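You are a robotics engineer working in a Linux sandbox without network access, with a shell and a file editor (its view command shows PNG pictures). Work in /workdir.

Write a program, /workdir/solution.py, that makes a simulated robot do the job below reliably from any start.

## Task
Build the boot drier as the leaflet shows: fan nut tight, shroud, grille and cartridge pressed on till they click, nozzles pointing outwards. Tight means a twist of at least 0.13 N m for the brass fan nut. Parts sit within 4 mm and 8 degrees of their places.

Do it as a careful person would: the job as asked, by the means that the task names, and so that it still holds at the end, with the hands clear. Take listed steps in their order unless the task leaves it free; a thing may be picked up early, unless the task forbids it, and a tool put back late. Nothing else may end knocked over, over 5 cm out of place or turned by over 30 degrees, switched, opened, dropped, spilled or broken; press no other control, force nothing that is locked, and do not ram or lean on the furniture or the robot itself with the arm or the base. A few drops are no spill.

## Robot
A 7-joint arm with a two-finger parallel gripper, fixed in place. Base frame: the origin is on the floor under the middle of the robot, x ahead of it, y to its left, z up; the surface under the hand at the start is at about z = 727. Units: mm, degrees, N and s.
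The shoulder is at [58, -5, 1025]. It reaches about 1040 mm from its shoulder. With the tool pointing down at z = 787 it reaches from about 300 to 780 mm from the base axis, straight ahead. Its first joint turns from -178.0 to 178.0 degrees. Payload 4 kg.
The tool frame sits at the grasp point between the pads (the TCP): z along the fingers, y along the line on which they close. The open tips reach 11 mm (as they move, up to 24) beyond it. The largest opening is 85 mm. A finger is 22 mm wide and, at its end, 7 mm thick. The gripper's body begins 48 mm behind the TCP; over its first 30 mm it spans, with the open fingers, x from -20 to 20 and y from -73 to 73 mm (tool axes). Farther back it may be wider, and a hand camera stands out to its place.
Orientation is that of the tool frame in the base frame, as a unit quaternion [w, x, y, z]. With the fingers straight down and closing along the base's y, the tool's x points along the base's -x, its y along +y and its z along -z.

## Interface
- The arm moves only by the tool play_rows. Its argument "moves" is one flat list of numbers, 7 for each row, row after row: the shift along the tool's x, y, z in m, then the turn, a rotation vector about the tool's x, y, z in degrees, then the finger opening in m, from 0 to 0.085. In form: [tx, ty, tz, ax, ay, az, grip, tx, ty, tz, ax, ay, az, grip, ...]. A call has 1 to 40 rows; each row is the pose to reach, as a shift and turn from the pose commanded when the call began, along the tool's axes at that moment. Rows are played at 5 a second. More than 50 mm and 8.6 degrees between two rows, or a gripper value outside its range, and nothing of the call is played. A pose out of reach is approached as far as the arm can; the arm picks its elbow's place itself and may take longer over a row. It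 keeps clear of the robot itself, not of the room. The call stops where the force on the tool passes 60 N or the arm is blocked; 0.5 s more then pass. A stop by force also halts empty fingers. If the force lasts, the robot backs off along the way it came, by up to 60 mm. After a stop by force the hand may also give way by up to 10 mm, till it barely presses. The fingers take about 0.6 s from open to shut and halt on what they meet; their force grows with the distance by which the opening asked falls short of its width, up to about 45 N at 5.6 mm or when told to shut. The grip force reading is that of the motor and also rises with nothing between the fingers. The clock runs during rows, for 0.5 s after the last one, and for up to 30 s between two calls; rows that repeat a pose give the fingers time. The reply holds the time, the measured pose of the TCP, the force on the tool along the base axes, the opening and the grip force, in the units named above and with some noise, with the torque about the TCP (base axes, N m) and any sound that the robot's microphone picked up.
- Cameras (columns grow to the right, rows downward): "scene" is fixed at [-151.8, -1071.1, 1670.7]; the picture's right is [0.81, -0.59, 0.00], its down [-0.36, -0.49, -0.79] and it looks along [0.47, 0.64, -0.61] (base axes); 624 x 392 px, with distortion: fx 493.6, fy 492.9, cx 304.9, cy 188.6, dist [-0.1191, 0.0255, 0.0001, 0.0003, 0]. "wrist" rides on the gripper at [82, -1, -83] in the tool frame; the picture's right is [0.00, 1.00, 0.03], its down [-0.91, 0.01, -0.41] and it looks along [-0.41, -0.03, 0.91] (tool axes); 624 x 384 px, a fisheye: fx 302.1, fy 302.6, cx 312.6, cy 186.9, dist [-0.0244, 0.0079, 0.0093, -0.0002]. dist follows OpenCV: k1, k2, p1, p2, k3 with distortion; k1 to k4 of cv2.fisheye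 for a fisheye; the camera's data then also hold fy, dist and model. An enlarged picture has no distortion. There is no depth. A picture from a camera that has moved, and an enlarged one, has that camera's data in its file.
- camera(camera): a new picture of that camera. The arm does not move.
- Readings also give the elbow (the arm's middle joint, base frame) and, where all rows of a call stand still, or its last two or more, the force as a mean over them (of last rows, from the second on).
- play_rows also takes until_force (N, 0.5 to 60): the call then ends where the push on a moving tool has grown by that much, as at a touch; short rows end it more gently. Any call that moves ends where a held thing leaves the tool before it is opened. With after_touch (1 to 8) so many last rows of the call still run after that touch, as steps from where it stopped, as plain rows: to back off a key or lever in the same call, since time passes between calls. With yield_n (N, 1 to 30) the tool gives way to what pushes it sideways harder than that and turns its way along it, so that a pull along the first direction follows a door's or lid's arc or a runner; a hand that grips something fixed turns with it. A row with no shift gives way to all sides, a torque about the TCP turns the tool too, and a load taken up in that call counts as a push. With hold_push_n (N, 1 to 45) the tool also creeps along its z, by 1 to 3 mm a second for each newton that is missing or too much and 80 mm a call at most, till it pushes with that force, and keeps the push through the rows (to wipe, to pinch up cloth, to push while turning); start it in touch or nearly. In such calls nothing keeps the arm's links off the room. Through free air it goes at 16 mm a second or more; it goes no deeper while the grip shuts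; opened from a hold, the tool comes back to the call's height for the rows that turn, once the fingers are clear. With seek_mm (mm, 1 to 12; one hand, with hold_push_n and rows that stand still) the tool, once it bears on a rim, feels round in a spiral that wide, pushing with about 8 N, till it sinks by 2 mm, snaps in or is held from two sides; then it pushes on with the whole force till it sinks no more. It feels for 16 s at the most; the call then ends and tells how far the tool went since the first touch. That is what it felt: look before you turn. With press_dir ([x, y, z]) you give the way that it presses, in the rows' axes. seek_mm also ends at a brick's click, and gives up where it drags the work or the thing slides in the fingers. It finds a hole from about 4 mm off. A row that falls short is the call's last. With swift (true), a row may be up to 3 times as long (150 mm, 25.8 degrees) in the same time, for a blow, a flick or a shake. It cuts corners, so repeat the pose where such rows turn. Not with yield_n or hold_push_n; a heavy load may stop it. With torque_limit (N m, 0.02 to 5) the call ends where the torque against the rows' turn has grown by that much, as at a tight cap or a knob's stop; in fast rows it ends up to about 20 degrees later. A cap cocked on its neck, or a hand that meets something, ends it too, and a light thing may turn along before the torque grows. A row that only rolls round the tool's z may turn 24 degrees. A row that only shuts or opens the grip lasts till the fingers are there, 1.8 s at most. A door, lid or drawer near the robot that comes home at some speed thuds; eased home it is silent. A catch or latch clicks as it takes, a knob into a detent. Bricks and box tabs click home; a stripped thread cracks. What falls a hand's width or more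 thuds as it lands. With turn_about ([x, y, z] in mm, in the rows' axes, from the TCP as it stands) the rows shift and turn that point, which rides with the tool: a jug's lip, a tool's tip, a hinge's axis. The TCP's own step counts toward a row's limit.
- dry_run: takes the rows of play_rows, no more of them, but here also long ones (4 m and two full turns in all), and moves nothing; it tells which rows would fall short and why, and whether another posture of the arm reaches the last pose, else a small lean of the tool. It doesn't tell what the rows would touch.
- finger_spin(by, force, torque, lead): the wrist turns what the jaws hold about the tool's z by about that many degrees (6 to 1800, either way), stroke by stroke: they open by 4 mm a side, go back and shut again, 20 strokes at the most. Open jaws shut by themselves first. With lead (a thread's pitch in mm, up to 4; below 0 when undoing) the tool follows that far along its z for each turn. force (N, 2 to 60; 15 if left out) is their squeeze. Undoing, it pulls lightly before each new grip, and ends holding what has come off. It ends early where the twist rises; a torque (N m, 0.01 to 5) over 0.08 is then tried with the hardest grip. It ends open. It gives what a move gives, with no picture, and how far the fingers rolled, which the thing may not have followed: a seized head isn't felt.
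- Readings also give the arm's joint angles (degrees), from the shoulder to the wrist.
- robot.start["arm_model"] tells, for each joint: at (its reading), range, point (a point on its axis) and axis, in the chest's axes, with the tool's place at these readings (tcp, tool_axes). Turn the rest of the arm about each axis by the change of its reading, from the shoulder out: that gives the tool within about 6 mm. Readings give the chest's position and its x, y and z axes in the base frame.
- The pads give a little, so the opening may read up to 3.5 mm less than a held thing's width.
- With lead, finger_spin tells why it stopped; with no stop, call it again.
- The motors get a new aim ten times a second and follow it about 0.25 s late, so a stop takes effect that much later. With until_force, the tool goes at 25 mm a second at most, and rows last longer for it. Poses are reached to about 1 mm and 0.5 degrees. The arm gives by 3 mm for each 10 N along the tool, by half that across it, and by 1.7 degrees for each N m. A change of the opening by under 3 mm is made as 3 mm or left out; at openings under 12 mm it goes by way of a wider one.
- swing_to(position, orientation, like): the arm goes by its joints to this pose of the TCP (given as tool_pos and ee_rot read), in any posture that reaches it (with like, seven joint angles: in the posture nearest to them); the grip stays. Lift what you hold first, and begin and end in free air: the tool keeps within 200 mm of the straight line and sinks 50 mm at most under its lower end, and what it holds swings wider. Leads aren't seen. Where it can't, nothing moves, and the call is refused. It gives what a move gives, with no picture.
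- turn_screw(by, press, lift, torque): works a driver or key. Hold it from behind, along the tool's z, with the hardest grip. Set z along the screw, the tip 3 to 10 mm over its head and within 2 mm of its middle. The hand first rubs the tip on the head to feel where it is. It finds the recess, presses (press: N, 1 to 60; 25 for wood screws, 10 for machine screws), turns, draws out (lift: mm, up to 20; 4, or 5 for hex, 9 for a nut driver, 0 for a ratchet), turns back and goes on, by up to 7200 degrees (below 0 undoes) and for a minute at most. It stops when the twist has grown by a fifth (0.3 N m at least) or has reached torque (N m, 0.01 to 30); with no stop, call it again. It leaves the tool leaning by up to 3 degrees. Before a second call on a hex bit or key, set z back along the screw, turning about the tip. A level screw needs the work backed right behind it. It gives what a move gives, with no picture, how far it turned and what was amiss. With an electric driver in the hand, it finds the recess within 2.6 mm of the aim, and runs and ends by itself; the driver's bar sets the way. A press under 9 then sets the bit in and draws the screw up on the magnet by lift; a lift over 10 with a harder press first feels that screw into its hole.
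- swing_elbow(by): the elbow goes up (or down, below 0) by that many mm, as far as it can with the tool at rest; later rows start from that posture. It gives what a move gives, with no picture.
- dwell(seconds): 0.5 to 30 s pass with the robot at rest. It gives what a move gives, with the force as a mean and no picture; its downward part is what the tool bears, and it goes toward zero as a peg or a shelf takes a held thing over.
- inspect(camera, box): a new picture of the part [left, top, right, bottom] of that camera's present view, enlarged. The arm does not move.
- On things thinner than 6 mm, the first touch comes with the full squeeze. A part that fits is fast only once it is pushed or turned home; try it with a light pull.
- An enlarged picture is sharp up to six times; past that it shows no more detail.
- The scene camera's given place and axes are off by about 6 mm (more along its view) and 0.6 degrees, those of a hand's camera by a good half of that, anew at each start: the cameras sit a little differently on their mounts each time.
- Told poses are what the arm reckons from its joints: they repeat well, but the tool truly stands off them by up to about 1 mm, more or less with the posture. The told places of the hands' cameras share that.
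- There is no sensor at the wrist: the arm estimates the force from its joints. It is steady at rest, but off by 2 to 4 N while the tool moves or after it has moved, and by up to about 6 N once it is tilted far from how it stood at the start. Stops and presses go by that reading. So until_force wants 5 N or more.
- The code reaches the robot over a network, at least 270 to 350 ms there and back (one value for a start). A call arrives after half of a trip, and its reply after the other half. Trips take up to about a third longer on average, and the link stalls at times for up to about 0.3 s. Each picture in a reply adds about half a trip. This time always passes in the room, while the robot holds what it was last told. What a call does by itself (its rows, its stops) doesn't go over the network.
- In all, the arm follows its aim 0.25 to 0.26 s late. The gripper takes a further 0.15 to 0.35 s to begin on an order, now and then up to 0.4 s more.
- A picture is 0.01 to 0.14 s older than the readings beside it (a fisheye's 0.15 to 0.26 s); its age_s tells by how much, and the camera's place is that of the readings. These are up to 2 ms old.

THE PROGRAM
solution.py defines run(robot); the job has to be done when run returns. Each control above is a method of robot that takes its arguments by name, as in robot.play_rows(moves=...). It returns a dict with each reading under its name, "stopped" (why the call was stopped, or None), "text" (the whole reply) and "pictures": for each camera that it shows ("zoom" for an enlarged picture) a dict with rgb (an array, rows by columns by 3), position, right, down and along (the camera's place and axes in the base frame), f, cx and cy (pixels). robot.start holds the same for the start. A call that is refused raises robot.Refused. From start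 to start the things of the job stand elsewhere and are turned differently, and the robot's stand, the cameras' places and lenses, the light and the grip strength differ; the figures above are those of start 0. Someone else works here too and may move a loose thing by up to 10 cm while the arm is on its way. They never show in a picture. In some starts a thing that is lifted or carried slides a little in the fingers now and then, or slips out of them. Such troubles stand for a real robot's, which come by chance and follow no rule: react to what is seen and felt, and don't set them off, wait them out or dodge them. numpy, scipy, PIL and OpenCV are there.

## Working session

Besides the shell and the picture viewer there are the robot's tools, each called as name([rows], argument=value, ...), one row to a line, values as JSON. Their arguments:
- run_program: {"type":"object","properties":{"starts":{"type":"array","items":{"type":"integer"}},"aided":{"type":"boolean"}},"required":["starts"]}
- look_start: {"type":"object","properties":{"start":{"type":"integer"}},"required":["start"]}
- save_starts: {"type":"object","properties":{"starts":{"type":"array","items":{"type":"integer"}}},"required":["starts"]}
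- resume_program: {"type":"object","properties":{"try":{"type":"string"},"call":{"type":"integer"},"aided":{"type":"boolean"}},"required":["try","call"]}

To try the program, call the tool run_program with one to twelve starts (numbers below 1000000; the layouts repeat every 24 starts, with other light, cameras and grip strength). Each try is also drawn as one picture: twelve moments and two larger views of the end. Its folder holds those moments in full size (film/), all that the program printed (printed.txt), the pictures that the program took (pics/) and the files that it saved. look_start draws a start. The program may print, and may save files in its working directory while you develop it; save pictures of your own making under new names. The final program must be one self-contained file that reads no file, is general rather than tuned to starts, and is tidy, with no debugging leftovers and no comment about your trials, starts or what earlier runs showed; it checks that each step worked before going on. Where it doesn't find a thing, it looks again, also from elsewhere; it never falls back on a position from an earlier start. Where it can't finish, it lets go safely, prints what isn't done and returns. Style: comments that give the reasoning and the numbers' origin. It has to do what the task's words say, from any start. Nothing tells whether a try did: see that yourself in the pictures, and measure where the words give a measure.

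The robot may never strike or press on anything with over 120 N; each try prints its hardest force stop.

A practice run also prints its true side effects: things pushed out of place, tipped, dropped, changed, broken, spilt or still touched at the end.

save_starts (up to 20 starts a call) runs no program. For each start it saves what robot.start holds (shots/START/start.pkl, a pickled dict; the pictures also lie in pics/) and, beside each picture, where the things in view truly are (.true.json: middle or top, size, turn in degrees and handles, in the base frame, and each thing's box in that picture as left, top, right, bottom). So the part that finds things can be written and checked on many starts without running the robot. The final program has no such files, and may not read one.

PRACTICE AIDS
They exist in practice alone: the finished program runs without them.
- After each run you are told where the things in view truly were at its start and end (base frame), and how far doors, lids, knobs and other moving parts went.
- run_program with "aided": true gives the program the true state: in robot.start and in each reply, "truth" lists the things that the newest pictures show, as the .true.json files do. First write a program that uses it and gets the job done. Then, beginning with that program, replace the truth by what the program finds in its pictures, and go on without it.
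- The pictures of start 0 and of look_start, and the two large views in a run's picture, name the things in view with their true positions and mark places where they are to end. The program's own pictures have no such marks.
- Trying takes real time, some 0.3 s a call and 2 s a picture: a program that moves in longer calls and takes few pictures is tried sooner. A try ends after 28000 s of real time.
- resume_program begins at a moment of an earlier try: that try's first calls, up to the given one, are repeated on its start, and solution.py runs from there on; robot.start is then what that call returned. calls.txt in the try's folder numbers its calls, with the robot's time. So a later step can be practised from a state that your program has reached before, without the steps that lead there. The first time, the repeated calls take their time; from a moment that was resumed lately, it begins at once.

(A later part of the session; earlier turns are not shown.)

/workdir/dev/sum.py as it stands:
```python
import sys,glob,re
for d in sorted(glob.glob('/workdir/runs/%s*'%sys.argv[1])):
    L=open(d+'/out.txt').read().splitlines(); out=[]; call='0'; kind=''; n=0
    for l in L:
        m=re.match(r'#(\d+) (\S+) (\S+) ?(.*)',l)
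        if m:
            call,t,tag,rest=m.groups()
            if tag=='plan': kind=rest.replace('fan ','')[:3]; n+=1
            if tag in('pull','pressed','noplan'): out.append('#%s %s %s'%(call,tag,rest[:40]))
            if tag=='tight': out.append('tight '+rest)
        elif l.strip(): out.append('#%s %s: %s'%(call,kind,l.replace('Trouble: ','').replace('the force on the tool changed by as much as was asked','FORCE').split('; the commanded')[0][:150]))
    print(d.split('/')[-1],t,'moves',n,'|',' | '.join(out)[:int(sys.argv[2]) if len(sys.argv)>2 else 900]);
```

run_program(starts=[72,73,75,77,85,94])

```text
start 72: the program ran to its end; ended at 3986 s after 1883 calls; force stops 0; side effects: none; picture: runs/018_start72/film.png
truly, at the start (base frame, mm): boot drier base middle [602.0, -201.0, 787.0], turned -95.0 degrees; grey drip dish middle [500.0, 166.0, 747.0], turned -141.0 degrees; long white duct middle [759.0, 22.0, 785.0], turned 178.0 degrees; short yellow duct middle [536.0, 351.0, 743.0], turned 63.0 degrees; orange nozzle middle [649.0, -565.0, 756.0], turned -159.0 degrees; grey drip dish middle [516.0, 15.0, 747.0], turned -136.0 degrees; long white duct middle [671.0, 111.0, 797.0], turned 87.0 degrees; short yellow duct middle [609.0, 236.0, 775.0], turned -38.0 degrees; orange nozzle middle [519.0, -508.0, 756.0], turned -138.0 degrees; grey drip dish middle [373.0, 225.0, 746.0], turned -131.0 degrees; long white duct middle [598.0, 45.0, 797.0], turned 87.0 degrees; orange nozzle middle [491.0, -465.0, 789.0], turned -93.0 degrees; grey drip dish middle [378.0, 80.0, 747.0], turned 64.0 degrees; long white duct middle [601.0, 115.0, 797.0], turned 87.0 degrees; orange nozzle middle [344.0, -449.0, 756.0], turned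 125.0 degrees; black fan rotor middle [409.0, -133.0, 752.0], turned -113.0 degrees
truly, at the end (base frame, mm): boot drier base middle [601.0, -201.0, 787.0], turned -95.0 degrees; grey drip dish middle [637.0, -309.0, 800.0], turned 85.0 degrees; long white duct middle [566.0, -93.0, 851.0], turned 85.0 degrees; short yellow duct middle [567.0, -93.0, 925.0], turned 175.0 degrees; orange nozzle middle [569.0, -72.0, 992.0], turned 85.0 degrees; grey drip dish middle [566.0, -93.0, 800.0], turned -95.0 degrees; long white duct middle [547.0, -301.0, 851.0], turned -95.0 degrees; short yellow duct middle [656.0, -101.0, 925.0], turned -95.0 degrees; orange nozzle middle [654.0, -123.0, 992.0], turned -95.0 degrees; grey drip dish middle [547.0, -301.0, 800.0], turned -96.0 degrees; long white duct middle [637.0, -309.0, 851.0], turned 84.0 degrees; orange nozzle middle [635.0, -331.0, 940.0], turned -95.0 degrees; grey drip dish middle [656.0, -101.0, 800.0], turned 85.0 degrees; long white duct middle [656.0, -101.0, 851.0], turned -95.0 degrees; orange nozzle middle [550.0, -279.0, 940.0], turned 85.0 degrees; green fan shroud middle [629.0, -203.0, 826.0], turned 55.0 degrees

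start 73: the program ran to its end; ended at 919 s after 403 calls; force stops 0; side effects: none; picture: runs/018_start73/film.png
truly, at the start (base frame, mm): boot drier base middle [750.0, -32.0, 795.0], turned -75.0 degrees; grey drip dish middle [529.0, 325.0, 757.0], turned 34.0 degrees; long white duct middle [800.0, 202.0, 795.0], turned -28.0 degrees; short yellow duct middle [663.0, 389.0, 785.0], turned 69.0 degrees; orange nozzle middle [722.0, -307.0, 799.0], turned -88.0 degrees; grey drip dish middle [537.0, 154.0, 757.0], turned 14.0 degrees; long white duct middle [703.0, 277.0, 807.0], turned 92.0 degrees; short yellow duct middle [607.0, 395.0, 785.0], turned -34.0 degrees; orange nozzle middle [660.0, -384.0, 766.0], turned -108.0 degrees; grey drip dish middle [377.0, 353.0, 752.0], turned 118.0 degrees; long white duct middle [635.0, 205.0, 807.0], turned 92.0 degrees; orange nozzle middle [573.0, -312.0, 799.0], turned -88.0 degrees; grey drip dish middle [382.0, 179.0, 753.0], turned 161.0 degrees; long white duct middle [633.0, 275.0, 807.0], turned 92.0 degrees; orange nozzle middle [418.0, -287.0, 766.0], turned 136.0 degrees; black fan rotor middle [497.0, 35.0, 762.0], turned 47.0 degrees
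truly, at the end (base frame, mm): boot drier base middle [728.0, -31.0, 795.0], turned -75.0 degrees; grey drip dish middle [504.0, 321.0, 757.0], turned 35.0 degrees; long white duct middle [800.0, 202.0, 795.0], turned -28.0 degrees; short yellow duct middle [636.0, 387.0, 785.0], turned 70.0 degrees; orange nozzle middle [713.0, -307.0, 799.0], turned -87.0 degrees; grey drip dish middle [516.0, 150.0, 757.0], turned 15.0 degrees; long white duct middle [679.0, 277.0, 807.0], turned 93.0 degrees; short yellow duct middle [580.0, 393.0, 785.0], turned -32.0 degrees; orange nozzle middle [653.0, -385.0, 766.0], turned -107.0 degrees; grey drip dish middle [353.0, 347.0, 752.0], turned 112.0 degrees; long white duct middle [613.0, 203.0, 807.0], turned 93.0 degrees; orange nozzle middle [564.0, -316.0, 799.0], turned -87.0 degrees; grey drip dish middle [360.0, 171.0, 752.0], turned 162.0 degrees; long white duct middle [609.0, 273.0, 807.0], turned 93.0 degrees; orange nozzle middle [409.0, -294.0, 766.0], turned 138.0 degrees; black fan rotor middle [757.0, -24.0, 817.0], turned -78.0 degrees

start 75: the program ran to its end; ended at 2887 s after 1125 calls; force stops 0; side effects: bd duct1 is still touched; picture: runs/018_start75/film.png
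truly, at the start (base frame, mm): boot drier base middle [715.0, 0.0, 780.0], turned -73.0 degrees; grey drip dish middle [586.0, 325.0, 740.0], turned 129.0 degrees; long white duct middle [682.0, 191.0, 790.0], turned -109.0 degrees; short yellow duct middle [706.0, 457.0, 756.0], turned 156.0 degrees; orange nozzle middle [886.0, -313.0, 746.0], turned 104.0 degrees; grey drip dish middle [465.0, 78.0, 737.0], turned 56.0 degrees; long white duct middle [622.0, 448.0, 778.0], turned -178.0 degrees; short yellow duct middle [693.0, 243.0, 768.0], turned 96.0 degrees; orange nozzle middle [740.0, -269.0, 783.0], turned -84.0 degrees; grey drip dish middle [449.0, 368.0, 740.0], turned 130.0 degrees; long white duct middle [679.0, 382.0, 790.0], turned 96.0 degrees; orange nozzle middle [652.0, -363.0, 749.0], turned -68.0 degrees; grey drip dish middle [430.0, 199.0, 728.0], turned -80.0 degrees; long white duct middle [686.0, 312.0, 790.0], turned 96.0 degrees; orange nozzle middle [607.0, -276.0, 783.0], turned 115.0 degrees; black fan rotor middle [571.0, 150.0, 745.0], turned 161.0 degrees
truly, at the end (base frame, mm): boot drier base middle [714.0, 0.0, 780.0], turned -73.0 degrees; grey drip dish middle [728.0, 112.0, 793.0], turned 107.0 degrees; long white duct middle [559.0, 484.0, 1466.0], turned -57.0 degrees; short yellow duct middle [706.0, 457.0, 756.0], turned 156.0 degrees; orange nozzle middle [888.0, -313.0, 745.0], turned 105.0 degrees; grey drip dish middle [701.0, -112.0, 793.0], turned 107.0 degrees; long white duct middle [701.0, -112.0, 844.0], turned -163.0 degrees; short yellow duct middle [693.0, 243.0, 768.0], turned 96.0 degrees; orange nozzle middle [740.0, -270.0, 782.0], turned -84.0 degrees; grey drip dish middle [788.0, -87.0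, 793.0], turned -73.0 degrees; long white duct middle [727.0, 113.0, 844.0], turned 107.0 degrees; orange nozzle middle [653.0, -363.0, 749.0], turned -68.0 degrees; grey drip dish middle [640.0, 87.0, 793.0], turned 107.0 degrees; long white duct middle [787.0, -86.0, 844.0], turned 107.0 degrees; orange nozzle middle [597.0, -246.0, 757.0], turned 92.0 degrees; green fan shroud middle [741.0, 8.0, 819.0], turned -159.0 degrees

start 77: the program ran to its end; ended at 444 s after 238 calls; force stops 0; side effects: none; picture: runs/018_start77/film.png
truly, at the start (base frame, mm): boot drier base middle [722.0, -62.0, 787.0], turned -14.0 degrees; grey drip dish middle [637.0, 399.0, 749.0], turned -2.0 degrees; long white duct middle [865.0, 322.0, 799.0], turned -26.0 degrees; short yellow duct middle [700.0, 79.0, 777.0], turned -96.0 degrees; orange nozzle middle [810.0, -317.0, 746.0], turned 70.0 degrees; grey drip dish middle [661.0, 179.0, 749.0], turned 159.0 degrees; long white duct middle [827.0, 219.0, 799.0], turned 74.0 degrees; short yellow duct middle [803.0, 348.0, 777.0], turned 38.0 degrees; orange nozzle middle [775.0, -406.0, 746.0], turned -67.0 degrees; grey drip dish middle [457.0, 321.0, 737.0], turned -27.0 degrees; long white duct middle [741.0, 171.0, 799.0], turned 165.0 degrees; orange nozzle middle [498.0, -341.0, 758.0], turned 10.0 degrees; grey drip dish middle [557.0, 223.0, 749.0], turned -149.0 degrees; long white duct middle [719.0, 254.0, 799.0], turned 80.0 degrees; orange nozzle middle [375.0, -343.0, 758.0], turned -63.0 degrees; black fan rotor middle [566.0, 104.0, 754.0], turned -180.0 degrees
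truly, at the end (base frame, mm): boot drier base middle [722.0, -62.0, 787.0], turned -14.0 degrees; grey drip dish middle [637.0, 399.0, 749.0], turned -2.0 degrees; long white duct middle [865.0, 322.0, 799.0], turned -26.0 degrees; short yellow duct middle [700.0, 79.0, 777.0], turned -96.0 degrees; orange nozzle middle [810.0, -317.0, 746.0], turned 70.0 degrees; grey drip dish middle [661.0, 179.0, 749.0], turned 159.0 degrees; long white duct middle [827.0, 219.0, 799.0], turned 74.0 degrees; short yellow duct middle [803.0, 348.0, 777.0], turned 38.0 degrees; orange nozzle middle [775.0, -406.0, 746.0], turned -67.0 degrees; grey drip dish middle [457.0, 321.0, 737.0], turned -27.0 degrees; long white duct middle [741.0, 171.0, 799.0], turned 165.0 degrees; orange nozzle middle [498.0, -341.0, 758.0], turned 10.0 degrees; grey drip dish middle [557.0, 223.0, 749.0], turned -149.0 degrees; long white duct middle [719.0, 254.0, 799.0], turned 80.0 degrees; orange nozzle middle [375.0, -343.0, 758.0], turned -63.0 degrees; black fan rotor middle [566.0, 104.0, 754.0], turned -180.0 degrees

start 85: the program ran to its end; ended at 1398 s after 587 calls; force stops 0; side effects: bd dish4 is still touched; picture: runs/018_start85/film.png
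truly, at the start (base frame, mm): boot drier base middle [751.0, -135.0, 792.0], turned -109.0 degrees; grey drip dish middle [564.0, 204.0, 752.0], turned 124.0 degrees; long white duct middle [805.0, 117.0, 790.0], turned -28.0 degrees; short yellow duct middle [654.0, 109.0, 780.0], turned 92.0 degrees; orange nozzle middle [825.0, -409.0, 755.0], turned 73.0 degrees; grey drip dish middle [543.0, 86.0, 752.0], turned -109.0 degrees; long white duct middle [570.0, 294.0, 802.0], turned 25.0 degrees; short yellow duct middle [698.0, 296.0, 780.0], turned -87.0 degrees; orange nozzle middle [663.0, -405.0, 794.0], turned -88.0 degrees; grey drip dish middle [409.0, 248.0, 749.0], turned -13.0 degrees; long white duct middle [720.0, 251.0, 802.0], turned 92.0 degrees; orange nozzle middle [572.0, -444.0, 761.0], turned -152.0 degrees; grey drip dish middle [400.0, 96.0, 748.0], turned 132.0 degrees; long white duct middle [652.0, 179.0, 802.0], turned 92.0 degrees; orange nozzle middle [417.0, -455.0, 755.0], turned -11.0 degrees; black fan rotor middle [590.0, -3.0, 757.0], turned 76.0 degrees
truly, at the end (base frame, mm): boot drier base middle [713.0, -127.0, 792.0], turned -108.0 degrees; grey drip dish middle [703.0, -14.0, 805.0], turned -108.0 degrees; long white duct middle [805.0, 117.0, 790.0], turned -28.0 degrees; short yellow duct middle [652.0, 109.0, 780.0], turned 92.0 degrees; orange nozzle middle [824.0, -408.0, 755.0], turned 73.0 degrees; grey drip dish middle [725.0, -240.0, 805.0], turned 72.0 degrees; long white duct middle [568.0, 294.0, 802.0], turned 25.0 degrees; short yellow duct middle [696.0, 297.0, 780.0], turned -87.0 degrees; orange nozzle middle [661.0, -405.0, 794.0], turned -88.0 degrees; grey drip dish middle [788.0, -42.0,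 805.0], turned -108.0 degrees; long white duct middle [718.0, 251.0, 802.0], turned 92.0 degrees; orange nozzle middle [571.0, -444.0, 761.0], turned -152.0 degrees; grey drip dish middle [808.0, 0.0, 1222.0], turned 71.0 degrees; long white duct middle [650.0, 179.0, 802.0], turned 92.0 degrees; orange nozzle middle [415.0, -455.0, 755.0], turned -11.0 degrees; white air filter middle [740.0, -134.0, 859.0], turned 146.0 degrees

start 94: the program ran to its end; ended at 2615 s after 1189 calls; force stops 0; side effects: none; picture: runs/018_start94/film.png
truly, at the start (base frame, mm): boot drier base middle [667.0, 42.0, 790.0], turned -94.0 degrees; grey drip dish middle [501.0, 456.0, 750.0], turned -150.0 degrees; long white duct middle [676.0, 256.0, 800.0], turned -149.0 degrees; short yellow duct middle [570.0, 382.0, 778.0], turned 151.0 degrees; orange nozzle middle [810.0, -232.0, 755.0], turned 78.0 degrees; grey drip dish middle [551.0, 266.0, 750.0], turned -92.0 degrees; long white duct middle [693.0, 371.0, 800.0], turned 94.0 degrees; short yellow duct middle [618.0, 435.0, 778.0], turned 94.0 degrees; orange nozzle middle [663.0, -217.0, 792.0], turned -86.0 degrees; grey drip dish middle [405.0, 376.0, 750.0], turned -64.0 degrees; long white duct middle [629.0, 296.0, 800.0], turned 94.0 degrees; orange nozzle middle [610.0, -312.0, 759.0], turned -171.0 degrees; grey drip dish middle [445.0, 281.0, 750.0], turned 105.0 degrees; long white duct middle [644.0, 490.0, 800.0], turned -164.0 degrees; orange nozzle middle [458.0, -329.0, 759.0], turned 44.0 degrees; black fan rotor middle [464.0, 185.0, 755.0], turned -136.0 degrees
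truly, at the end (base frame, mm): boot drier base middle [668.0, 42.0, 790.0], turned -94.0 degrees; grey drip dish middle [706.0, -64.0, 803.0], turned 86.0 degrees; long white duct middle [706.0, -64.0, 854.0], turned 86.0 degrees; short yellow duct middle [719.0, 143.0, 928.0], turned 178.0 degrees; orange nozzle middle [811.0, -231.0, 755.0], turned 78.0 degrees; grey drip dish middle [617.0, -58.0, 803.0], turned 86.0 degrees; long white duct middle [629.0, 149.0, 854.0], turned -3.0 degrees; short yellow duct middle [629.0, 149.0, 928.0], turned 177.0 degrees; orange nozzle middle [496.0, 287.0, 761.0], turned -150.0 degrees; grey drip dish middle [719.0, 143.0, 803.0], turned -93.0 degrees; long white duct middle [719.0, 143.0, 854.0], turned 177.0 degrees; orange nozzle middle [610.0, -312.0, 759.0], turned -171.0 degrees; grey drip dish middle [630.0, 149.0, 803.0], turned 86.0 degrees; long white duct middle [616.0, -58.0, 854.0], turned 86.0 degrees; orange nozzle middle [458.0, -329.0, 759.0], turned 44.0 degrees; white air filter middle [696.0, 39.0, 857.0], turned 25.0 degrees
```

```bash
cd /workdir; python dev/sum.py 018 1500
```

```text
018_start72 3986s/3496 moves 30 | tight 17 [] | #243 car: REFUSED swing_to it found no way there; nothing moved [-69.  19.   1.  99.  72. -37. -50.] [-67.9  26.4   2.5  78.2  34.3   8.1 -43.5] | #538 sho: the short duct has slipped out of the fingers | #613 noz: REFUSED swing_to it found no way there; nothing moved [-25.  22.  -1. 101. -61. -19.  81.] [-32.7  22.7  -3.1  87.1 -20.3  20.  110.4] | #613 noz: REFUSED swing_to it found no way there; nothing moved [-22.  18.  -2. 108. -62. -21.  77.] [-32.7  22.7  -3.1  87.1 -20.3  20.  110.4] | #613 noz: REFUSED swing_to it found no way there; nothing moved [-24.  15.  -2.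 101. -65. -22.  87.] [-32.7  22.7  -3.1  87.1 -20.3  20.  110.4] | #613 noz: REFUSED swing_to it found no way there; nothing moved [-15.   8.  -2. 109. -69. -29.  84.] [-32.7  22.7  -3.1  87.1 -20.3  20.  110.4] | #613 noz: there is no clear way for the arm | #623 noz: the mat is not where it was seen | #626 noz: the mat is not where it was seen | #692 noz: the mat is not where it was seen | #695 noz: the mat is not where it was seen | #735 noz: REFUSED swing_to it found no way there; nothing moved [ 36.   7.   0. 128. -89. -30.  63.] [ -6.2  17.3 -25.6 113.4 -31.6  -0.9  80. ] | #745 noz: the mat is not where it was seen | #748 noz: the mat is not where it was seen | #790 noz: REFUSED swing_to it found no way there; nothing moved [-67.   9.  -0. 111.  87. -30. -45.] [-37.8  15.8   1.8  99.5  55.7  14.3 -29.2] | #931 noz: REFUSED swing_to it found no way there; nothing moved [ 35.   8.  -0. 127
018_start73 919s/684 moves 3 | #92 pull [-24.82   0.9    0.  ] 0.55 | #133 rot: the fan rotor is not where it was seen | #198 nut: the hand has no room to turn the nut | #220 nut: the hand has no room to turn the nut | #243 nut: the hand has no room to turn the nut | #256 nut: the hand has no room to turn the nut | #271 nut: the hand has no room to turn the nut | #290 nut: the hand has no room to turn the nut | #309 nut: the hand has no room to turn the nut | #329 nut: the hand has no room to turn the nut | #329 nut: REFUSED swing_to it found no way there; nothing moved [ 92.  17. -30. 122. -10.  68.  38.] [ 47.4  13.9 -21.4 125.8   6.9  69.2  -4.4] | #329 nut: REFUSED swing_to it found no way there; nothing moved [ 79.  -9.   0. 134.  -3.  82.  -9.] [ 47.4  13.9 -21.4 125.8   6.9  69.2  -4.4] | #329 nut: REFUSED swing_to it found no way there; nothing moved [ 81.  10. -14. 125.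  -4.  76.  30.] [ 47.4  13.9 -21.4 125.8   6.9  69.2  -4.4] | #329 nut: REFUSED swing_to it found no way there; nothing moved [ 87.  15. -36. 119. -10.  73.  35.] [ 47.4  13.9 -21.4 125.8   6.9  69.2  -4.4] | #329 nut: REFUSED swing_to it found no way there; nothing moved [ 79.  -9.   0. 134.  -3.  82.  -9.] [ 47.4  13.9 -21.4 125.8   6.9  69.2  -4.4] | #329 nut: REFUSED swing_to it found no way there; nothing moved [ 60.  20. -55. 113.  -0.  81.   6.] [ 47.4  13.9 -21.4 125.8   6.9  69.2  -4.4] | #329 nut: REFUSED swing_to it found no way there; nothing moved [ 73.   7. -43. 108.  -4.  98.   8.] [ 67.3  -6.3  -3.  119.5   1.   94.
018_start75 2820s/2842 moves 22 | #315 nut: the fan nut has slipped out of the fingers | tight 17 [] | #433 shr: the shroud is not where it was seen | #562 car: the base is not where it was seen | #607 car: REFUSED swing_to it found no way there; nothing moved [-24.  30.  -0. 101.  95. -38. -18.] [-10.2  36.7  -0.7  99.5  64.9   4.7  25.2] | #607 car: REFUSED swing_to it found no way there; nothing moved [-20.  42.  -0.  93.  89. -33. -12.] [-10.2  36.7  -0.7  99.5  64.9   4.7  25.2] | #607 car: REFUSED swing_to it found no way there; nothing moved [-20.  40.  -0.  91.  90. -35. -16.] [-10.2  36.7  -0.7  99.5  64.9   4.7  25.2] | #607 car: REFUSED swing_to it found no way there; nothing moved [-21.  37.  -0.  97.  90. -34. -13.] [-10.2  36.7  -0.7  99.5  64.9   4.7  25.2] | #607 car: there is no clear way for the arm | #744 noplan drip dish | #880 dri: the drip dish has slipped out of the fingers | #904 lon: the long duct is not where it was seen | #1052 lon: REFUSED swing_to it found no way there; nothing moved [ 49.  22.  10.  75. -48.  19.  85.] [ 48.4  17.1   1.4  87.3 -89.  -25.7  82.2] | #1052 lon: REFUSED swing_to it found no way there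; nothing moved [ 57.  16.  15.  83. -48.  17.  82.] [ 48.4  17.1   1.4  87.3 -89.  -25.7  82.2] | #1052 lon: REFUSED swing_to it found no way there; nothing moved [ 44.  12.  -2.  82. -53.  12.  91.] [  49.7    0.4   -2.9   96.5 -102.2  -32.1   96.6] | #1052 lon: REFUSED swing_to it found no way there; nothing moved [ 45.   8.  -2.  89. -54.  11.  88.] [  49.7    0.4   -
018_start77 444s/256 moves 0 | #0 : the views of the base and its mat do not agree | #0 : the views of the base and its mat do not agree | #0 : the views of the base and its mat do not agree | #0 : Giving up: too many tries | #0 : Not fitted: everything.
018_start85 1353s/1349 moves 12 | #149 pull [-42.58   8.52   0.  ] 0.56 | tight 17 [] | #416 dri: the drip dish has slipped out of the fingers | #518 dri: REFUSED swing_to it found no way there; nothing moved [ 7. 34. 23. 87. 69.  8. 38.] [ 24.2  23.6  33.3 102.5 112.1 -24.3   4.6] | #518 dri: REFUSED swing_to it found no way there; nothing moved [ 7. 32. 22. 86. 70. 11. 37.] [ 24.2  23.6  33.3 102.5 112.1 -24.3   4.6] | #518 dri: REFUSED swing_to it found no way there; nothing moved [ 7. 32. 22. 83. 70. 14. 37.] [ 24.2  23.6  33.3 102.5 112.1 -24.3   4.6] | #518 dri: REFUSED swing_to it found no way there; nothing moved [ 7. 28. 22. 89. 70. 11. 38.] [ 24.2  23.6  33.3 102.5 112.1 -24.3   4.6] | #518 dri: there is no clear way for the arm | #518 dri: REFUSED swing_to it found no way there; nothing moved [  6.  37.  17.  81.  64.  23. -48.] [ 24.2  23.6  33.3 102.5 112.1 -24.3   4.6] | #518 dri: REFUSED swing_to it found no way there; nothing moved [ 12.  32.  22.  87.  80.  10. -30.] [ 24.2  23.6  33.3 102.5 112.1 -24.3   4.6] | #518 dri: REFUSED swing_to it found no way there; nothing moved [ 12.  31.  22.  84.  80.  13. -29.] [ 24.2  23.6  33.3 102.5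 112.1 -24.3   4.6] | #518 dri: REFUSED swing_to it found no way there; nothing moved [ 12.  28.  22.  90.  80.  10. -30.] [ 24.2  23.6  33.3 102.5 112.1 -24.3   4.6] | #518 dri: there is no clear way for the arm | #518 dri: REFUSED swing_to it found no way there; nothing moved [23. 25. 22. 98. 75.  4.  2.] [ 24.2  23.6  33.3 102.5 112.1 -24.3   4.6] | #518 dri:
018_start94 2615s/2278 moves 22 | tight 18 [] | #643 lon: REFUSED swing_to it found no way there; nothing moved [  7.  39.  -0.  67. -16.  72. -96.] [ 32.3  56.   -2.9  43.6  10.2  67.1 147.4] | #643 lon: REFUSED swing_to it found no way there; nothing moved [  7.  39.  -0.  67. -16.  72. -96.] [ 32.4  55.1  -3.5  34.6  10.2  77.  148.7] | #643 lon: REFUSED swing_to it found no way there; nothing moved [  7.  38.  -0.  59. -15.  81. -98.] [ 32.4  55.1  -3.5  34.6  10.2  77.  148.7] | #643 lon: REFUSED swing_to it found no way there; nothing moved [  7.  39.  -0.  67. -16.  72. -96.] [ 32.8  57.5  -3.5  18.6  10.1  90.5 150.8] | #643 lon: there is no clear way for the arm | #747 noz: REFUSED swing_to it found no way there; nothing moved [-11.  28. -25.  63. -68.  -4.  37.] [-12.9  26.9 -12.9  65.8 -27.8  39.3  71.9] | #747 noz: REFUSED swing_to it found no way there; nothing moved [ -4.  24. -12.  60. -74.  -0.  44.] [ -9.5   9.4  -1.1  78.8 -37.3  46.9  77.1] | #747 noz: REFUSED swing_to it found no way there; nothing moved [ -3.  23. -16.  53. -92. -18.  27.] [ -7.1   9.   -6.1  68.1 -65.5  21.1  51.5] | #747 noz: REFUSED swing_to it found no way there; nothing moved [  1.  25. -10.  43. -81. -12.  13.] [ -1.6  11.7   1.3  53.4 -48.3  28.6  30.5] | #747 noz: there is no clear way for the arm | #747 noz: REFUSED swing_to it found no way there; nothing moved [  1.  25. -10.  44. -81. -12.  13.] [ -1.6  11.7   1.3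  53.4 -48.3  28.6  30.5] | #747 noz: REFUSED swing_to it found no way there; nothing moved [ -4.  
```

```bash
cd /workdir && wc -l src/*.py dev/*.py && cat mk.sh
```

```text
   237 src/a_geometry.py
   131 src/b_parts.py
   363 src/c_vision.py
   267 src/d_scene.py
   166 src/e_arm.py
   354 src/f_planning.py
   166 src/g_worker.py
   393 src/h_job.py
    10 dev/data.py
    59 dev/lib.py
    26 dev/m1.py
    29 dev/m2.py
    10 dev/m3.py
    21 dev/m4.py
    12 dev/m5.py
    28 dev/m6.py
    23 dev/m7.py
    11 dev/m8.py
    90 dev/meas.py
     5 dev/ov.py
    11 dev/q.py
     9 dev/show.py
    12 dev/sum.py
    15 dev/t1.py
    18 dev/t2.py
    34 dev/t3.py
     8 dev/t4.py
    29 dev/t5.py
    56 dev/tail.py
   116 dev/x.py
  2709 total
#!/bin/sh
# dev build: src + hooks + optional extra line(s)
cd /workdir; cat src/*.py dev/tail.py > solution.py; for x in "$@"; do echo "$x" >> solution.py; done; python -c "
import runpy; runpy.run_path('solution.py')" && wc -l solution.py
```

```bash
cd /workdir && cat src/a_geometry.py src/b_parts.py
```

```text
import collections
import copy
import functools
import itertools

import cv2
import numpy as np
from scipy import ndimage, sparse, spatial
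from scipy.spatial.transform import Rotation

# ---------------------------------------------------------------------------
# Geometry. Lengths are in mm, angles in degrees, poses are 4 x 4 matrices.
# ---------------------------------------------------------------------------

UP = np.array([0.0, 0.0, 1.0])


def length(v):
    return np.sqrt(np.einsum('...i,...i', v, v))


def unit(v):
    v = np.asarray(v, float)
    return v / np.maximum(length(v), 1e-9)[..., None]


def pose(axes=np.eye(3), place=(0, 0, 0)):
    T = np.eye(4)
    T[:3, :3], T[:3, 3] = axes, place
    return T


def shift(x=0.0, y=0.0, z=0.0):
    return pose(place=(x, y, z))


def turn(x=0.0, y=0.0, z=0.0):
    """The pose that turns by a rotation vector."""
    return pose(cv2.Rodrigues(np.radians([x, y, z]))[0])


def turn_about(point, vector):
    return shift(*point) @ turn(*vector) @ shift(*-np.asarray(point, float))


def inverse(T):
    return pose(T[:3, :3].T, -T[:3, :3].T @ T[:3, 3])


def apply(T, points):
    return np.asarray(points, float) @ T[:3, :3].T + T[:3, 3]


def rotation_vector(T):
    return np.degrees(Rotation.from_matrix(T[:3, :3]).as_rotvec())


def angle_between(a, b):
    return np.degrees(np.arccos(np.clip(np.sum(unit(a) * unit(b), -1), -1, 1)))


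def gap(A, B):
    """Distance and angle between two poses."""
    cosine = (np.trace(A[:3, :3].T @ B[:3, :3]) - 1) / 2
    return np.linalg.norm(A[:3, 3] - B[:3, 3]), np.degrees(np.arccos(np.clip(cosine, -1, 1)))


def aligning(a, b):
    """The shortest rotation vector that takes direction a to direction b."""
    return unit(np.cross(a, b)) * angle_between(a, b)


def blend(A, B, share):
    D = inverse(A) @ B
    return A @ shift(*D[:3, 3] * share) @ turn(*rotation_vector(D) * share)


def polygon(half, corner, count):
    """A closed line round a rectangle with rounded corners, with so many points on each corner."""
    angles = np.radians(np.linspace(0, 90, count))
    arcs = [np.multiply(sign, np.subtract(half, corner))
            + corner * np.c_[np.cos(angles + k * np.pi / 2), np.sin(angles + k * np.pi / 2)]
            for k, sign in enumerate(((1, 1), (-1, 1), (-1, -1), (1, -1)))]
    return np.vstack(arcs + [arcs[0][:1]])


def outline(half, corner, step):
    """Evenly spaced points and their tangents on that line."""
    line = polygon(half, corner, 31)
    run = np.r_[0, np.cumsum(np.linalg.norm(np.diff(line, axis=0), axis=1))]
    count = 4 * max(3, round(run[-1] / step / 4))

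    def at(s):
        s = s % run[-1]
        return np.c_[np.interp(s, run, line[:, 0]), np.interp(s, run, line[:, 1]), np.zeros(len(s))]

    s = (np.arange(count) + 0.5) * run[-1] / count
    return at(s), unit(at(s + 0.3) - at(s - 0.3))


def spaced(low, high, step):
    count = max(1, round((high - low) / step))
    return low + (np.arange(count) + 0.5) * (high - low) / count


class Solid:
    """A prism along z whose section is a rectangle with rounded corners (at most a circle).

    It may have a bore of the same kind right through it. A soft one has all its edges rounded.
    `rims` names the edges that show in a picture: T and B are the outer ones at the top and the
    bottom, t and b those of the bore, S is the outline of the sides.
    """

    def __init__(self, size, low, high, corner=0.0, bore=0.0, bore_corner=0.0, rims='TBStb',
                 frame=np.eye(4), soft=False):
        self.half = np.r_[np.broadcast_to(size, 2), high - low] / 2
        self.corner, self.bore, self.bore_corner = corner, np.broadcast_to(bore, 2) / 2, bore_corner
        self.hollow = self.bore.any()
        self.rims, self.soft = rims, soft
        self.frame = frame @ shift(z=(low + high) / 2)
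        self.into, self.radius = inverse(self.frame), np.linalg.norm(self.half)

    def own_distance(self, p):
        """Signed distance to the surface, for points in the solid's own frame."""
        def beyond(u, v):
            return np.hypot(np.maximum(u, 0), np.maximum(v, 0)) + np.minimum(np.maximum(u, v), 0)

        x, y, z = np.abs(p[..., 0]), np.abs(p[..., 1]), np.abs(p[..., 2])
        core = beyond(x - self.half[0] + self.corner, y - self.half[1] + self.corner)
        if self.soft:
            return beyond(core, z - self.half[2] + self.corner) - self.corner
        side = core - self.corner
        if self.hollow:
            inner = self.bore - self.bore_corner
            side = np.maximum(side, self.bore_corner - beyond(x - inner[0], y - inner[1]))
        return beyond(side, z - self.half[2])

    def hides(self, points, eye, depth):
        """Which lines of sight from the points to the eye run more than `depth` into the solid."""
        p, eye = apply(self.into, points), apply(self.into, eye)
        way = unit(eye - p) + 1e-9
        half = self.half - depth
        a, b = (-half - p) / way, (half - p) / way
        enter = np.maximum(np.minimum(a, b).max(1), 0)
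        leave = np.minimum(np.maximum(a, b).min(1), np.linalg.norm(eye - p, axis=1))
        hidden = leave > enter
        if hidden.any() and (self.corner or self.hollow):
            i = np.flatnonzero(hidden)
            s = enter[i, None] + (leave - enter)[i, None] * spaced(0, 1, 1 / (32 if self.hollow else 10))
            hidden[i] = self.own_distance(p[i, None] + s[..., None] * way[i, None]).min(1) < -depth
        return hidden

    def edges(self, step):
        """Rows of point, tangent and radius: a rounded edge shows that far beside its axis."""
        rows = []
        for letter in '' if self.soft else self.rims.replace('S', ''):
            if letter in 'TB':
                p, t = outline(self.half[:2], self.corner, step)
            elif self.hollow:
                p, t = outline(self.bore, self.bore_corner, step)
            else:
                continue
            p[:, 2] = self.half[2] if letter in 'Tt' else -self.half[2]
            rows.append(np.c_[p, t, np.zeros(len(p))])
        core = self.half - self.corner * np.array([1, 1, self.soft])
        for axis in ((0, 1, 2) if self.soft else (2,)) if 'S' in self.rims else ():
            ends = [{-c, c} for c in core.round(6)]
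            ends[axis] = spaced(-core[axis], core[axis], step)
            for sign in (1, -1) if self.corner else (1,):
                rows.append([[*p, *np.eye(3)[axis] * sign, self.corner] for p in itertools.product(*ends)])
        rows = np.vstack(rows) if rows else np.zeros((0, 7))
        return np.c_[apply(self.frame, rows[:, :3]), rows[:, 3:6] @ self.frame[:3, :3].T, rows[:, 6]]

    def hull(self):
        """The corners of a convex body that is nowhere more than 0.2 mm smaller than the solid."""
        count, rings = int(1.5 + 1.5 * np.sqrt(self.corner)), []
        for angle in np.linspace(0, np.pi / 2, count) if self.soft else [0]:
            inward, downward = self.corner * (1 - np.cos(angle)), self.soft * self.corner * (1 - np.sin(angle))
            ring = polygon(self.half[:2] - inward, self.corner - inward, count)[:-1]
            rings += [np.c_[ring, np.full(len(ring), sign * (self.half[2] - downward))] for sign in (1, -1)]
        return apply(self.frame, np.vstack(rings))

    def skin(self, step):
        """Points on the outer surface."""
        ring = outline(self.half[:2], self.corner, step)[0]
        levels = np.linspace(-1, 1, int(2 * self.half[2] / step) + 2) * self.half[2]
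        face = np.array(list(itertools.product(spaced(-self.half[0], self.half[0], step),
                                               spaced(-self.half[1], self.half[1], step), levels[[0, -1]])))
        p = np.vstack([ring + z * UP for z in levels] + [face[self.own_distance(face) < 0.01]])
        if self.soft:
            core = np.clip(p, self.corner - self.half, self.half - self.corner)
            p = core + self.corner * unit(p - core)
        return apply(self.frame, p)


def cylinder(diameter, low, high, bore=0.0, **more):
    return Solid(diameter, low, high, diameter / 2, bore, bore / 2, **more)


class Shape:
    """A rigid union of solids."""

    def __init__(self, solids, step=3.0):
        self.solids = solids
        self.edges = np.vstack([s.edges(step) for s in solids])
        self.hulls = [s.hull() for s in solids]
        self.balls = np.array([[*s.frame[:3, 3], s.radius] for s in solids])
        skin = np.vstack([s.skin(2 * step) for s in solids])
        self.skin = skin[self.distance(skin) > -0.3]
        self.bounds = self.skin.min(0), self.skin.max(0)
        self.middle = np.mean(self.bounds, 0)
        self.corners = np.vstack(self.hulls)
        self.radius = np.linalg.norm(self.skin - self.middle, axis=1).max()

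    def distance(self, points):
        return np.min([s.own_distance(apply(s.into, points)) for s in self.solids], 0)

    def hides(self, points, eye, depth=0.3):
        to_balls, hidden = self.balls[:, :3] - eye, np.zeros(len(points), bool)
        passes = np.sum(to_balls ** 2, 1) - (unit(points - eye) @ to_balls.T) ** 2 < self.balls[:, 3] ** 2
        for solid, near in zip(self.solids, passes.T):
            near = near & ~hidden
            if solid.half.min() > depth and near.any():
                hidden[near] = solid.hides(points[near], eye, depth)
        return hidden

    def contour(self, eye):
        """Points and tangents of the edges that an eye sees, all in the shape's frame."""
        p, t, radius = self.edges[:, :3], self.edges[:, 3:6], self.edges[:, 6:]
        sight = eye - p
        sight -= t * np.sum(sight * t, 1, keepdims=True)
        across = np.linalg.norm(sight, axis=1, keepdims=True)
        sine = np.minimum(radius / np.maximum(across, 1e-6), 1)
        p = p + radius * (np.cross(t, unit(sight)) * np.sqrt(1 - sine ** 2) + unit(sight) * sine)
        # An edge that is seen nearly end on has no direction in the picture.
        seen = (np.linalg.norm(np.cross(t, unit(eye - p)), axis=1) > 0.15) & ~self.hides(p, eye)
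        return p[seen], t[seen]


# ---------------------------------------------------------------------------
# The kit and the hand. All sizes were measured in enlarged pictures. A part's
# frame has its origin in the middle of its foot, with z up as it is built in.
# ---------------------------------------------------------------------------

ROUND = 0  # a symmetry: any turn about z


class Kind:
    """A sort of thing. `marks` are the sharp edges by which it is measured, `folds` its symmetry."""

    def __init__(self, name, solids, colour, folds, count=1, marks=None, step=3.0):
        self.name, self.colour, self.folds, self.count = name, colour, folds, count
        self.shape = Shape(solids, step)
        self.marks = Shape(marks, step) if marks else self.shape
        self.height = self.shape.bounds[1][2]


class Thing:
    def __init__(self, kind, where, score=0.0):
        self.kind, self.pose, self.score = kind, where, score
        self.clicked = self.built_in = False

    @property
    def middle(self):
        return apply(self.pose, self.kind.shape.middle)

    @property
    def skin(self):
        return apply(self.pose, self.kind.shape.skin)

    def distance(self, points):
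        return self.kind.shape.distance(apply(inverse(self.pose), points))


SOCKETS = [shift(x, y) for x in (-104, 104) for y in (-45, 45)]
SHAFT, WELL = shift(0, 28), shift(0, -52)
DECK, SOCKET_TOP, SPIGOT = 53.0, 74.0, 20.0
THREAD = 6.5  # the nut runs this far down the shaft, at 1 mm a turn (M6)


def base_solids(rims):
    return [Solid((310, 170), 0, DECK, 16, rims=rims),
            *(Solid(38, DECK, SOCKET_TOP, 4, 26.2, 1, 'TtB', place) for place in SOCKETS),
            cylinder(66, DECK, 60, 60.2, rims='Tt', frame=SHAFT),
            cylinder(30, DECK, 64, 21.4, rims='Tt', frame=WELL),
            cylinder(47, DECK, DECK + 0.3, rims=rims[:1], frame=SHAFT),
            cylinder(18, DECK, 59, rims='T', frame=SHAFT),
            cylinder(8, 59, 85, rims='S', frame=SHAFT),
            cylinder(6, 85, 96, rims='TS', frame=SHAFT)]


def duct_solids(height, rims='TBSt'):
    return [Solid(25.4, 0, SPIGOT, 2, 19.8, 0.5, 'BSb'), Solid(32, SPIGOT, height, 3, 26.2, 1, rims)]


SNOUT = shift(z=52.4) @ turn(y=55)
BASE = Kind('base', base_solids('TBS'), 'blue', 1, marks=base_solids(''))
ROTOR = Kind('fan rotor', [cylinder(48, 0, 14, rims='TBS'), cylinder(18, 14, 26, 8.6, rims='TSt')], 'dark', ROUND, step=2)
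NUT = Kind('fan nut', [cylinder(21.2, 0.4, 12, 7.6, rims='BSb'), cylinder(20.3, 12, 12.5, 7.6, rims='Tt')], 'yellow', ROUND,
           step=1.2)
SHROUD = Kind('shroud', [cylinder(58, 0, 68.5, 52.9), cylinder(53, 45, 47.5, 43.8, rims='t')], 'green', ROUND)
FILTER = Kind('filter', [cylinder(50.7, 0, 9), cylinder(14, 9, 23)], 'light', ROUND, step=2)
CARTRIDGE = Kind('cartridge', [cylinder(17, 0, 2, rims='B'), cylinder(19.4, 1.2, 10, rims='BS'), cylinder(26, 10, 32),
                               cylinder(22, 32, 34, rims='T')], 'purple', ROUND, step=1.5)
GRILLE = Kind('grille', [cylinder(51, 0, 6, rims='BS'), cylinder(58, 6, 20), cylinder(52, 20, 23, 44, rims='Tt'),
                         cylinder(12, 20, 23, rims='T')], 'grey', ROUND)
DISH = Kind('drip dish', [Solid((84, 58), 0, 16, 6, (78, 52), 3, 'TBSt'), Solid((78, 52), 0, 3, 3, 39.4, 1, 'b'),
                          Solid(44.6, 3, 10, 3, 39.4, 1, 'Tt')], 'grey', 2, 4)
LONG = Kind('long duct', duct_solids(116), 'grey', 4, 4)
SHORT = Kind('short duct', duct_solids(72), 'yellow', 4, 2)
NOZZLE = Kind('nozzle', duct_solids(50, 'TBS') + [Solid((25, 34), -15.3, 68.7, 9, frame=SNOUT, soft=True)], 'orange', 1, 4,
              step=2)
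PEGS = (LONG, SHORT, NOZZLE)  # these have the square spigot
CLICKING = {SHROUD: 48, CARTRIDGE: 0, GRILLE: 41}  # with the opening at which both finger tips stand on the part's top
# In the order of search: once the boldly coloured parts are known, their edges mislead no more.
PARTS = (SHROUD, SHORT, NOZZLE, CARTRIDGE, NUT, GRILLE, DISH, LONG, FILTER, ROTOR)


# The mat carries three wooden racks. Its frame lies in its top face, 12 mm over the table.
MAT_SIZE, MAT_HEIGHT = (884, 349), 12.0
DUCT_RACK, NOZZLE_RACK = shift(-312.5, 90), shift(247.5, 12.5)
DUCT_HOLES = [DUCT_RACK @ shift(x, y) for x in (-70, 0, 70) for y in (-35, 35)]
NOZZLE_HOLES = [NOZZLE_RACK @ shift(y=y) for y in (-112.5, -37.5, 37.5, 112.5)]
RACK_HOLES = DUCT_HOLES + NOZZLE_HOLES


def rack_solids(size, height, place, holes):
    return [Solid(size, 0, height, 3, rims='TB', frame=place),
            *(Solid(26.2, height - 0.1, height, 1, rims='T', frame=hole) for hole in holes)]


RACK = Kind('duct rack', rack_solids((186.6, 116.6), 14, DUCT_RACK, DUCT_HOLES), 'wood', 2)
MAT = Kind('mat', [Solid(MAT_SIZE, -MAT_HEIGHT, 0, 11, rims='T'), *RACK.shape.solids,
                   *rack_solids((46.6, 271.6), 18, NOZZLE_RACK, NOZZLE_HOLES),
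                   Solid(41, 0, 10, 3, 20.4, 10.2, 'TBt', shift(387.5, -25))], None, 1, step=5)


def finger_reach(opening):
    """How far the tips lie beyond the TCP: they swing on 57 mm links, from 11 mm (open) to 24 mm."""
    return min(np.sqrt(57.15 ** 2 - (opening / 2 - 4.9) ** 2) - 32, 24.5)


class Hand(Kind):
    """The gripper at an opening, with its cameras and the last link of the arm, in the tool frame."""

    BODY = [Solid((44, 56), -85, -48, 8), Solid((76, 86), -110, -72, 30), cylinder(80, -190, -105),
            cylinder(94, -350, -190), Solid((28, 34), -121, -82, frame=shift(-42)),
            Solid((44, 44), -116, -80, 5, frame=shift(85)), Solid((50, 24), -128, -100, frame=shift(52)),
            Solid((50, 90), -168, -136, 8, frame=shift(54))]

    def __init__(self, opening):
        y, tip, tips, links = opening / 2, finger_reach(opening), [], []
        for side in (np.eye(4), turn(z=180)):
            tips += [Solid((22, 7), tip - 38, tip, frame=side @ shift(y=y + 3.5)),
                     Solid((20, 8), tip - 48, tip - 6, frame=side @ shift(y=y + 9))]
            links += [self.link(side, (y + 7, tip - 44), (13, -79), 38),
                      self.link(side, (y + 20, tip - 50), (57 + opening / 12, -65 - 0.3 * opening), 28)]
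        super().__init__('hand', self.BODY + tips + links, 'grey', 1, marks=tips + links, step=8)
        self.tips, self.bulk = Shape(tips), Shape(self.BODY + links, 8)

    @staticmethod
    def link(side, a, b, width):
        way = np.subtract(b, a)
        frame = shift(0, *np.add(a, b) / 2) @ turn(x=np.degrees(np.arctan2(way[1], way[0]))) @ turn(y=90)
        return Solid((13, np.linalg.norm(way) + 13), -width / 2, width / 2, 6.5, frame=side @ frame)


hand = functools.lru_cache(None)(Hand)
```

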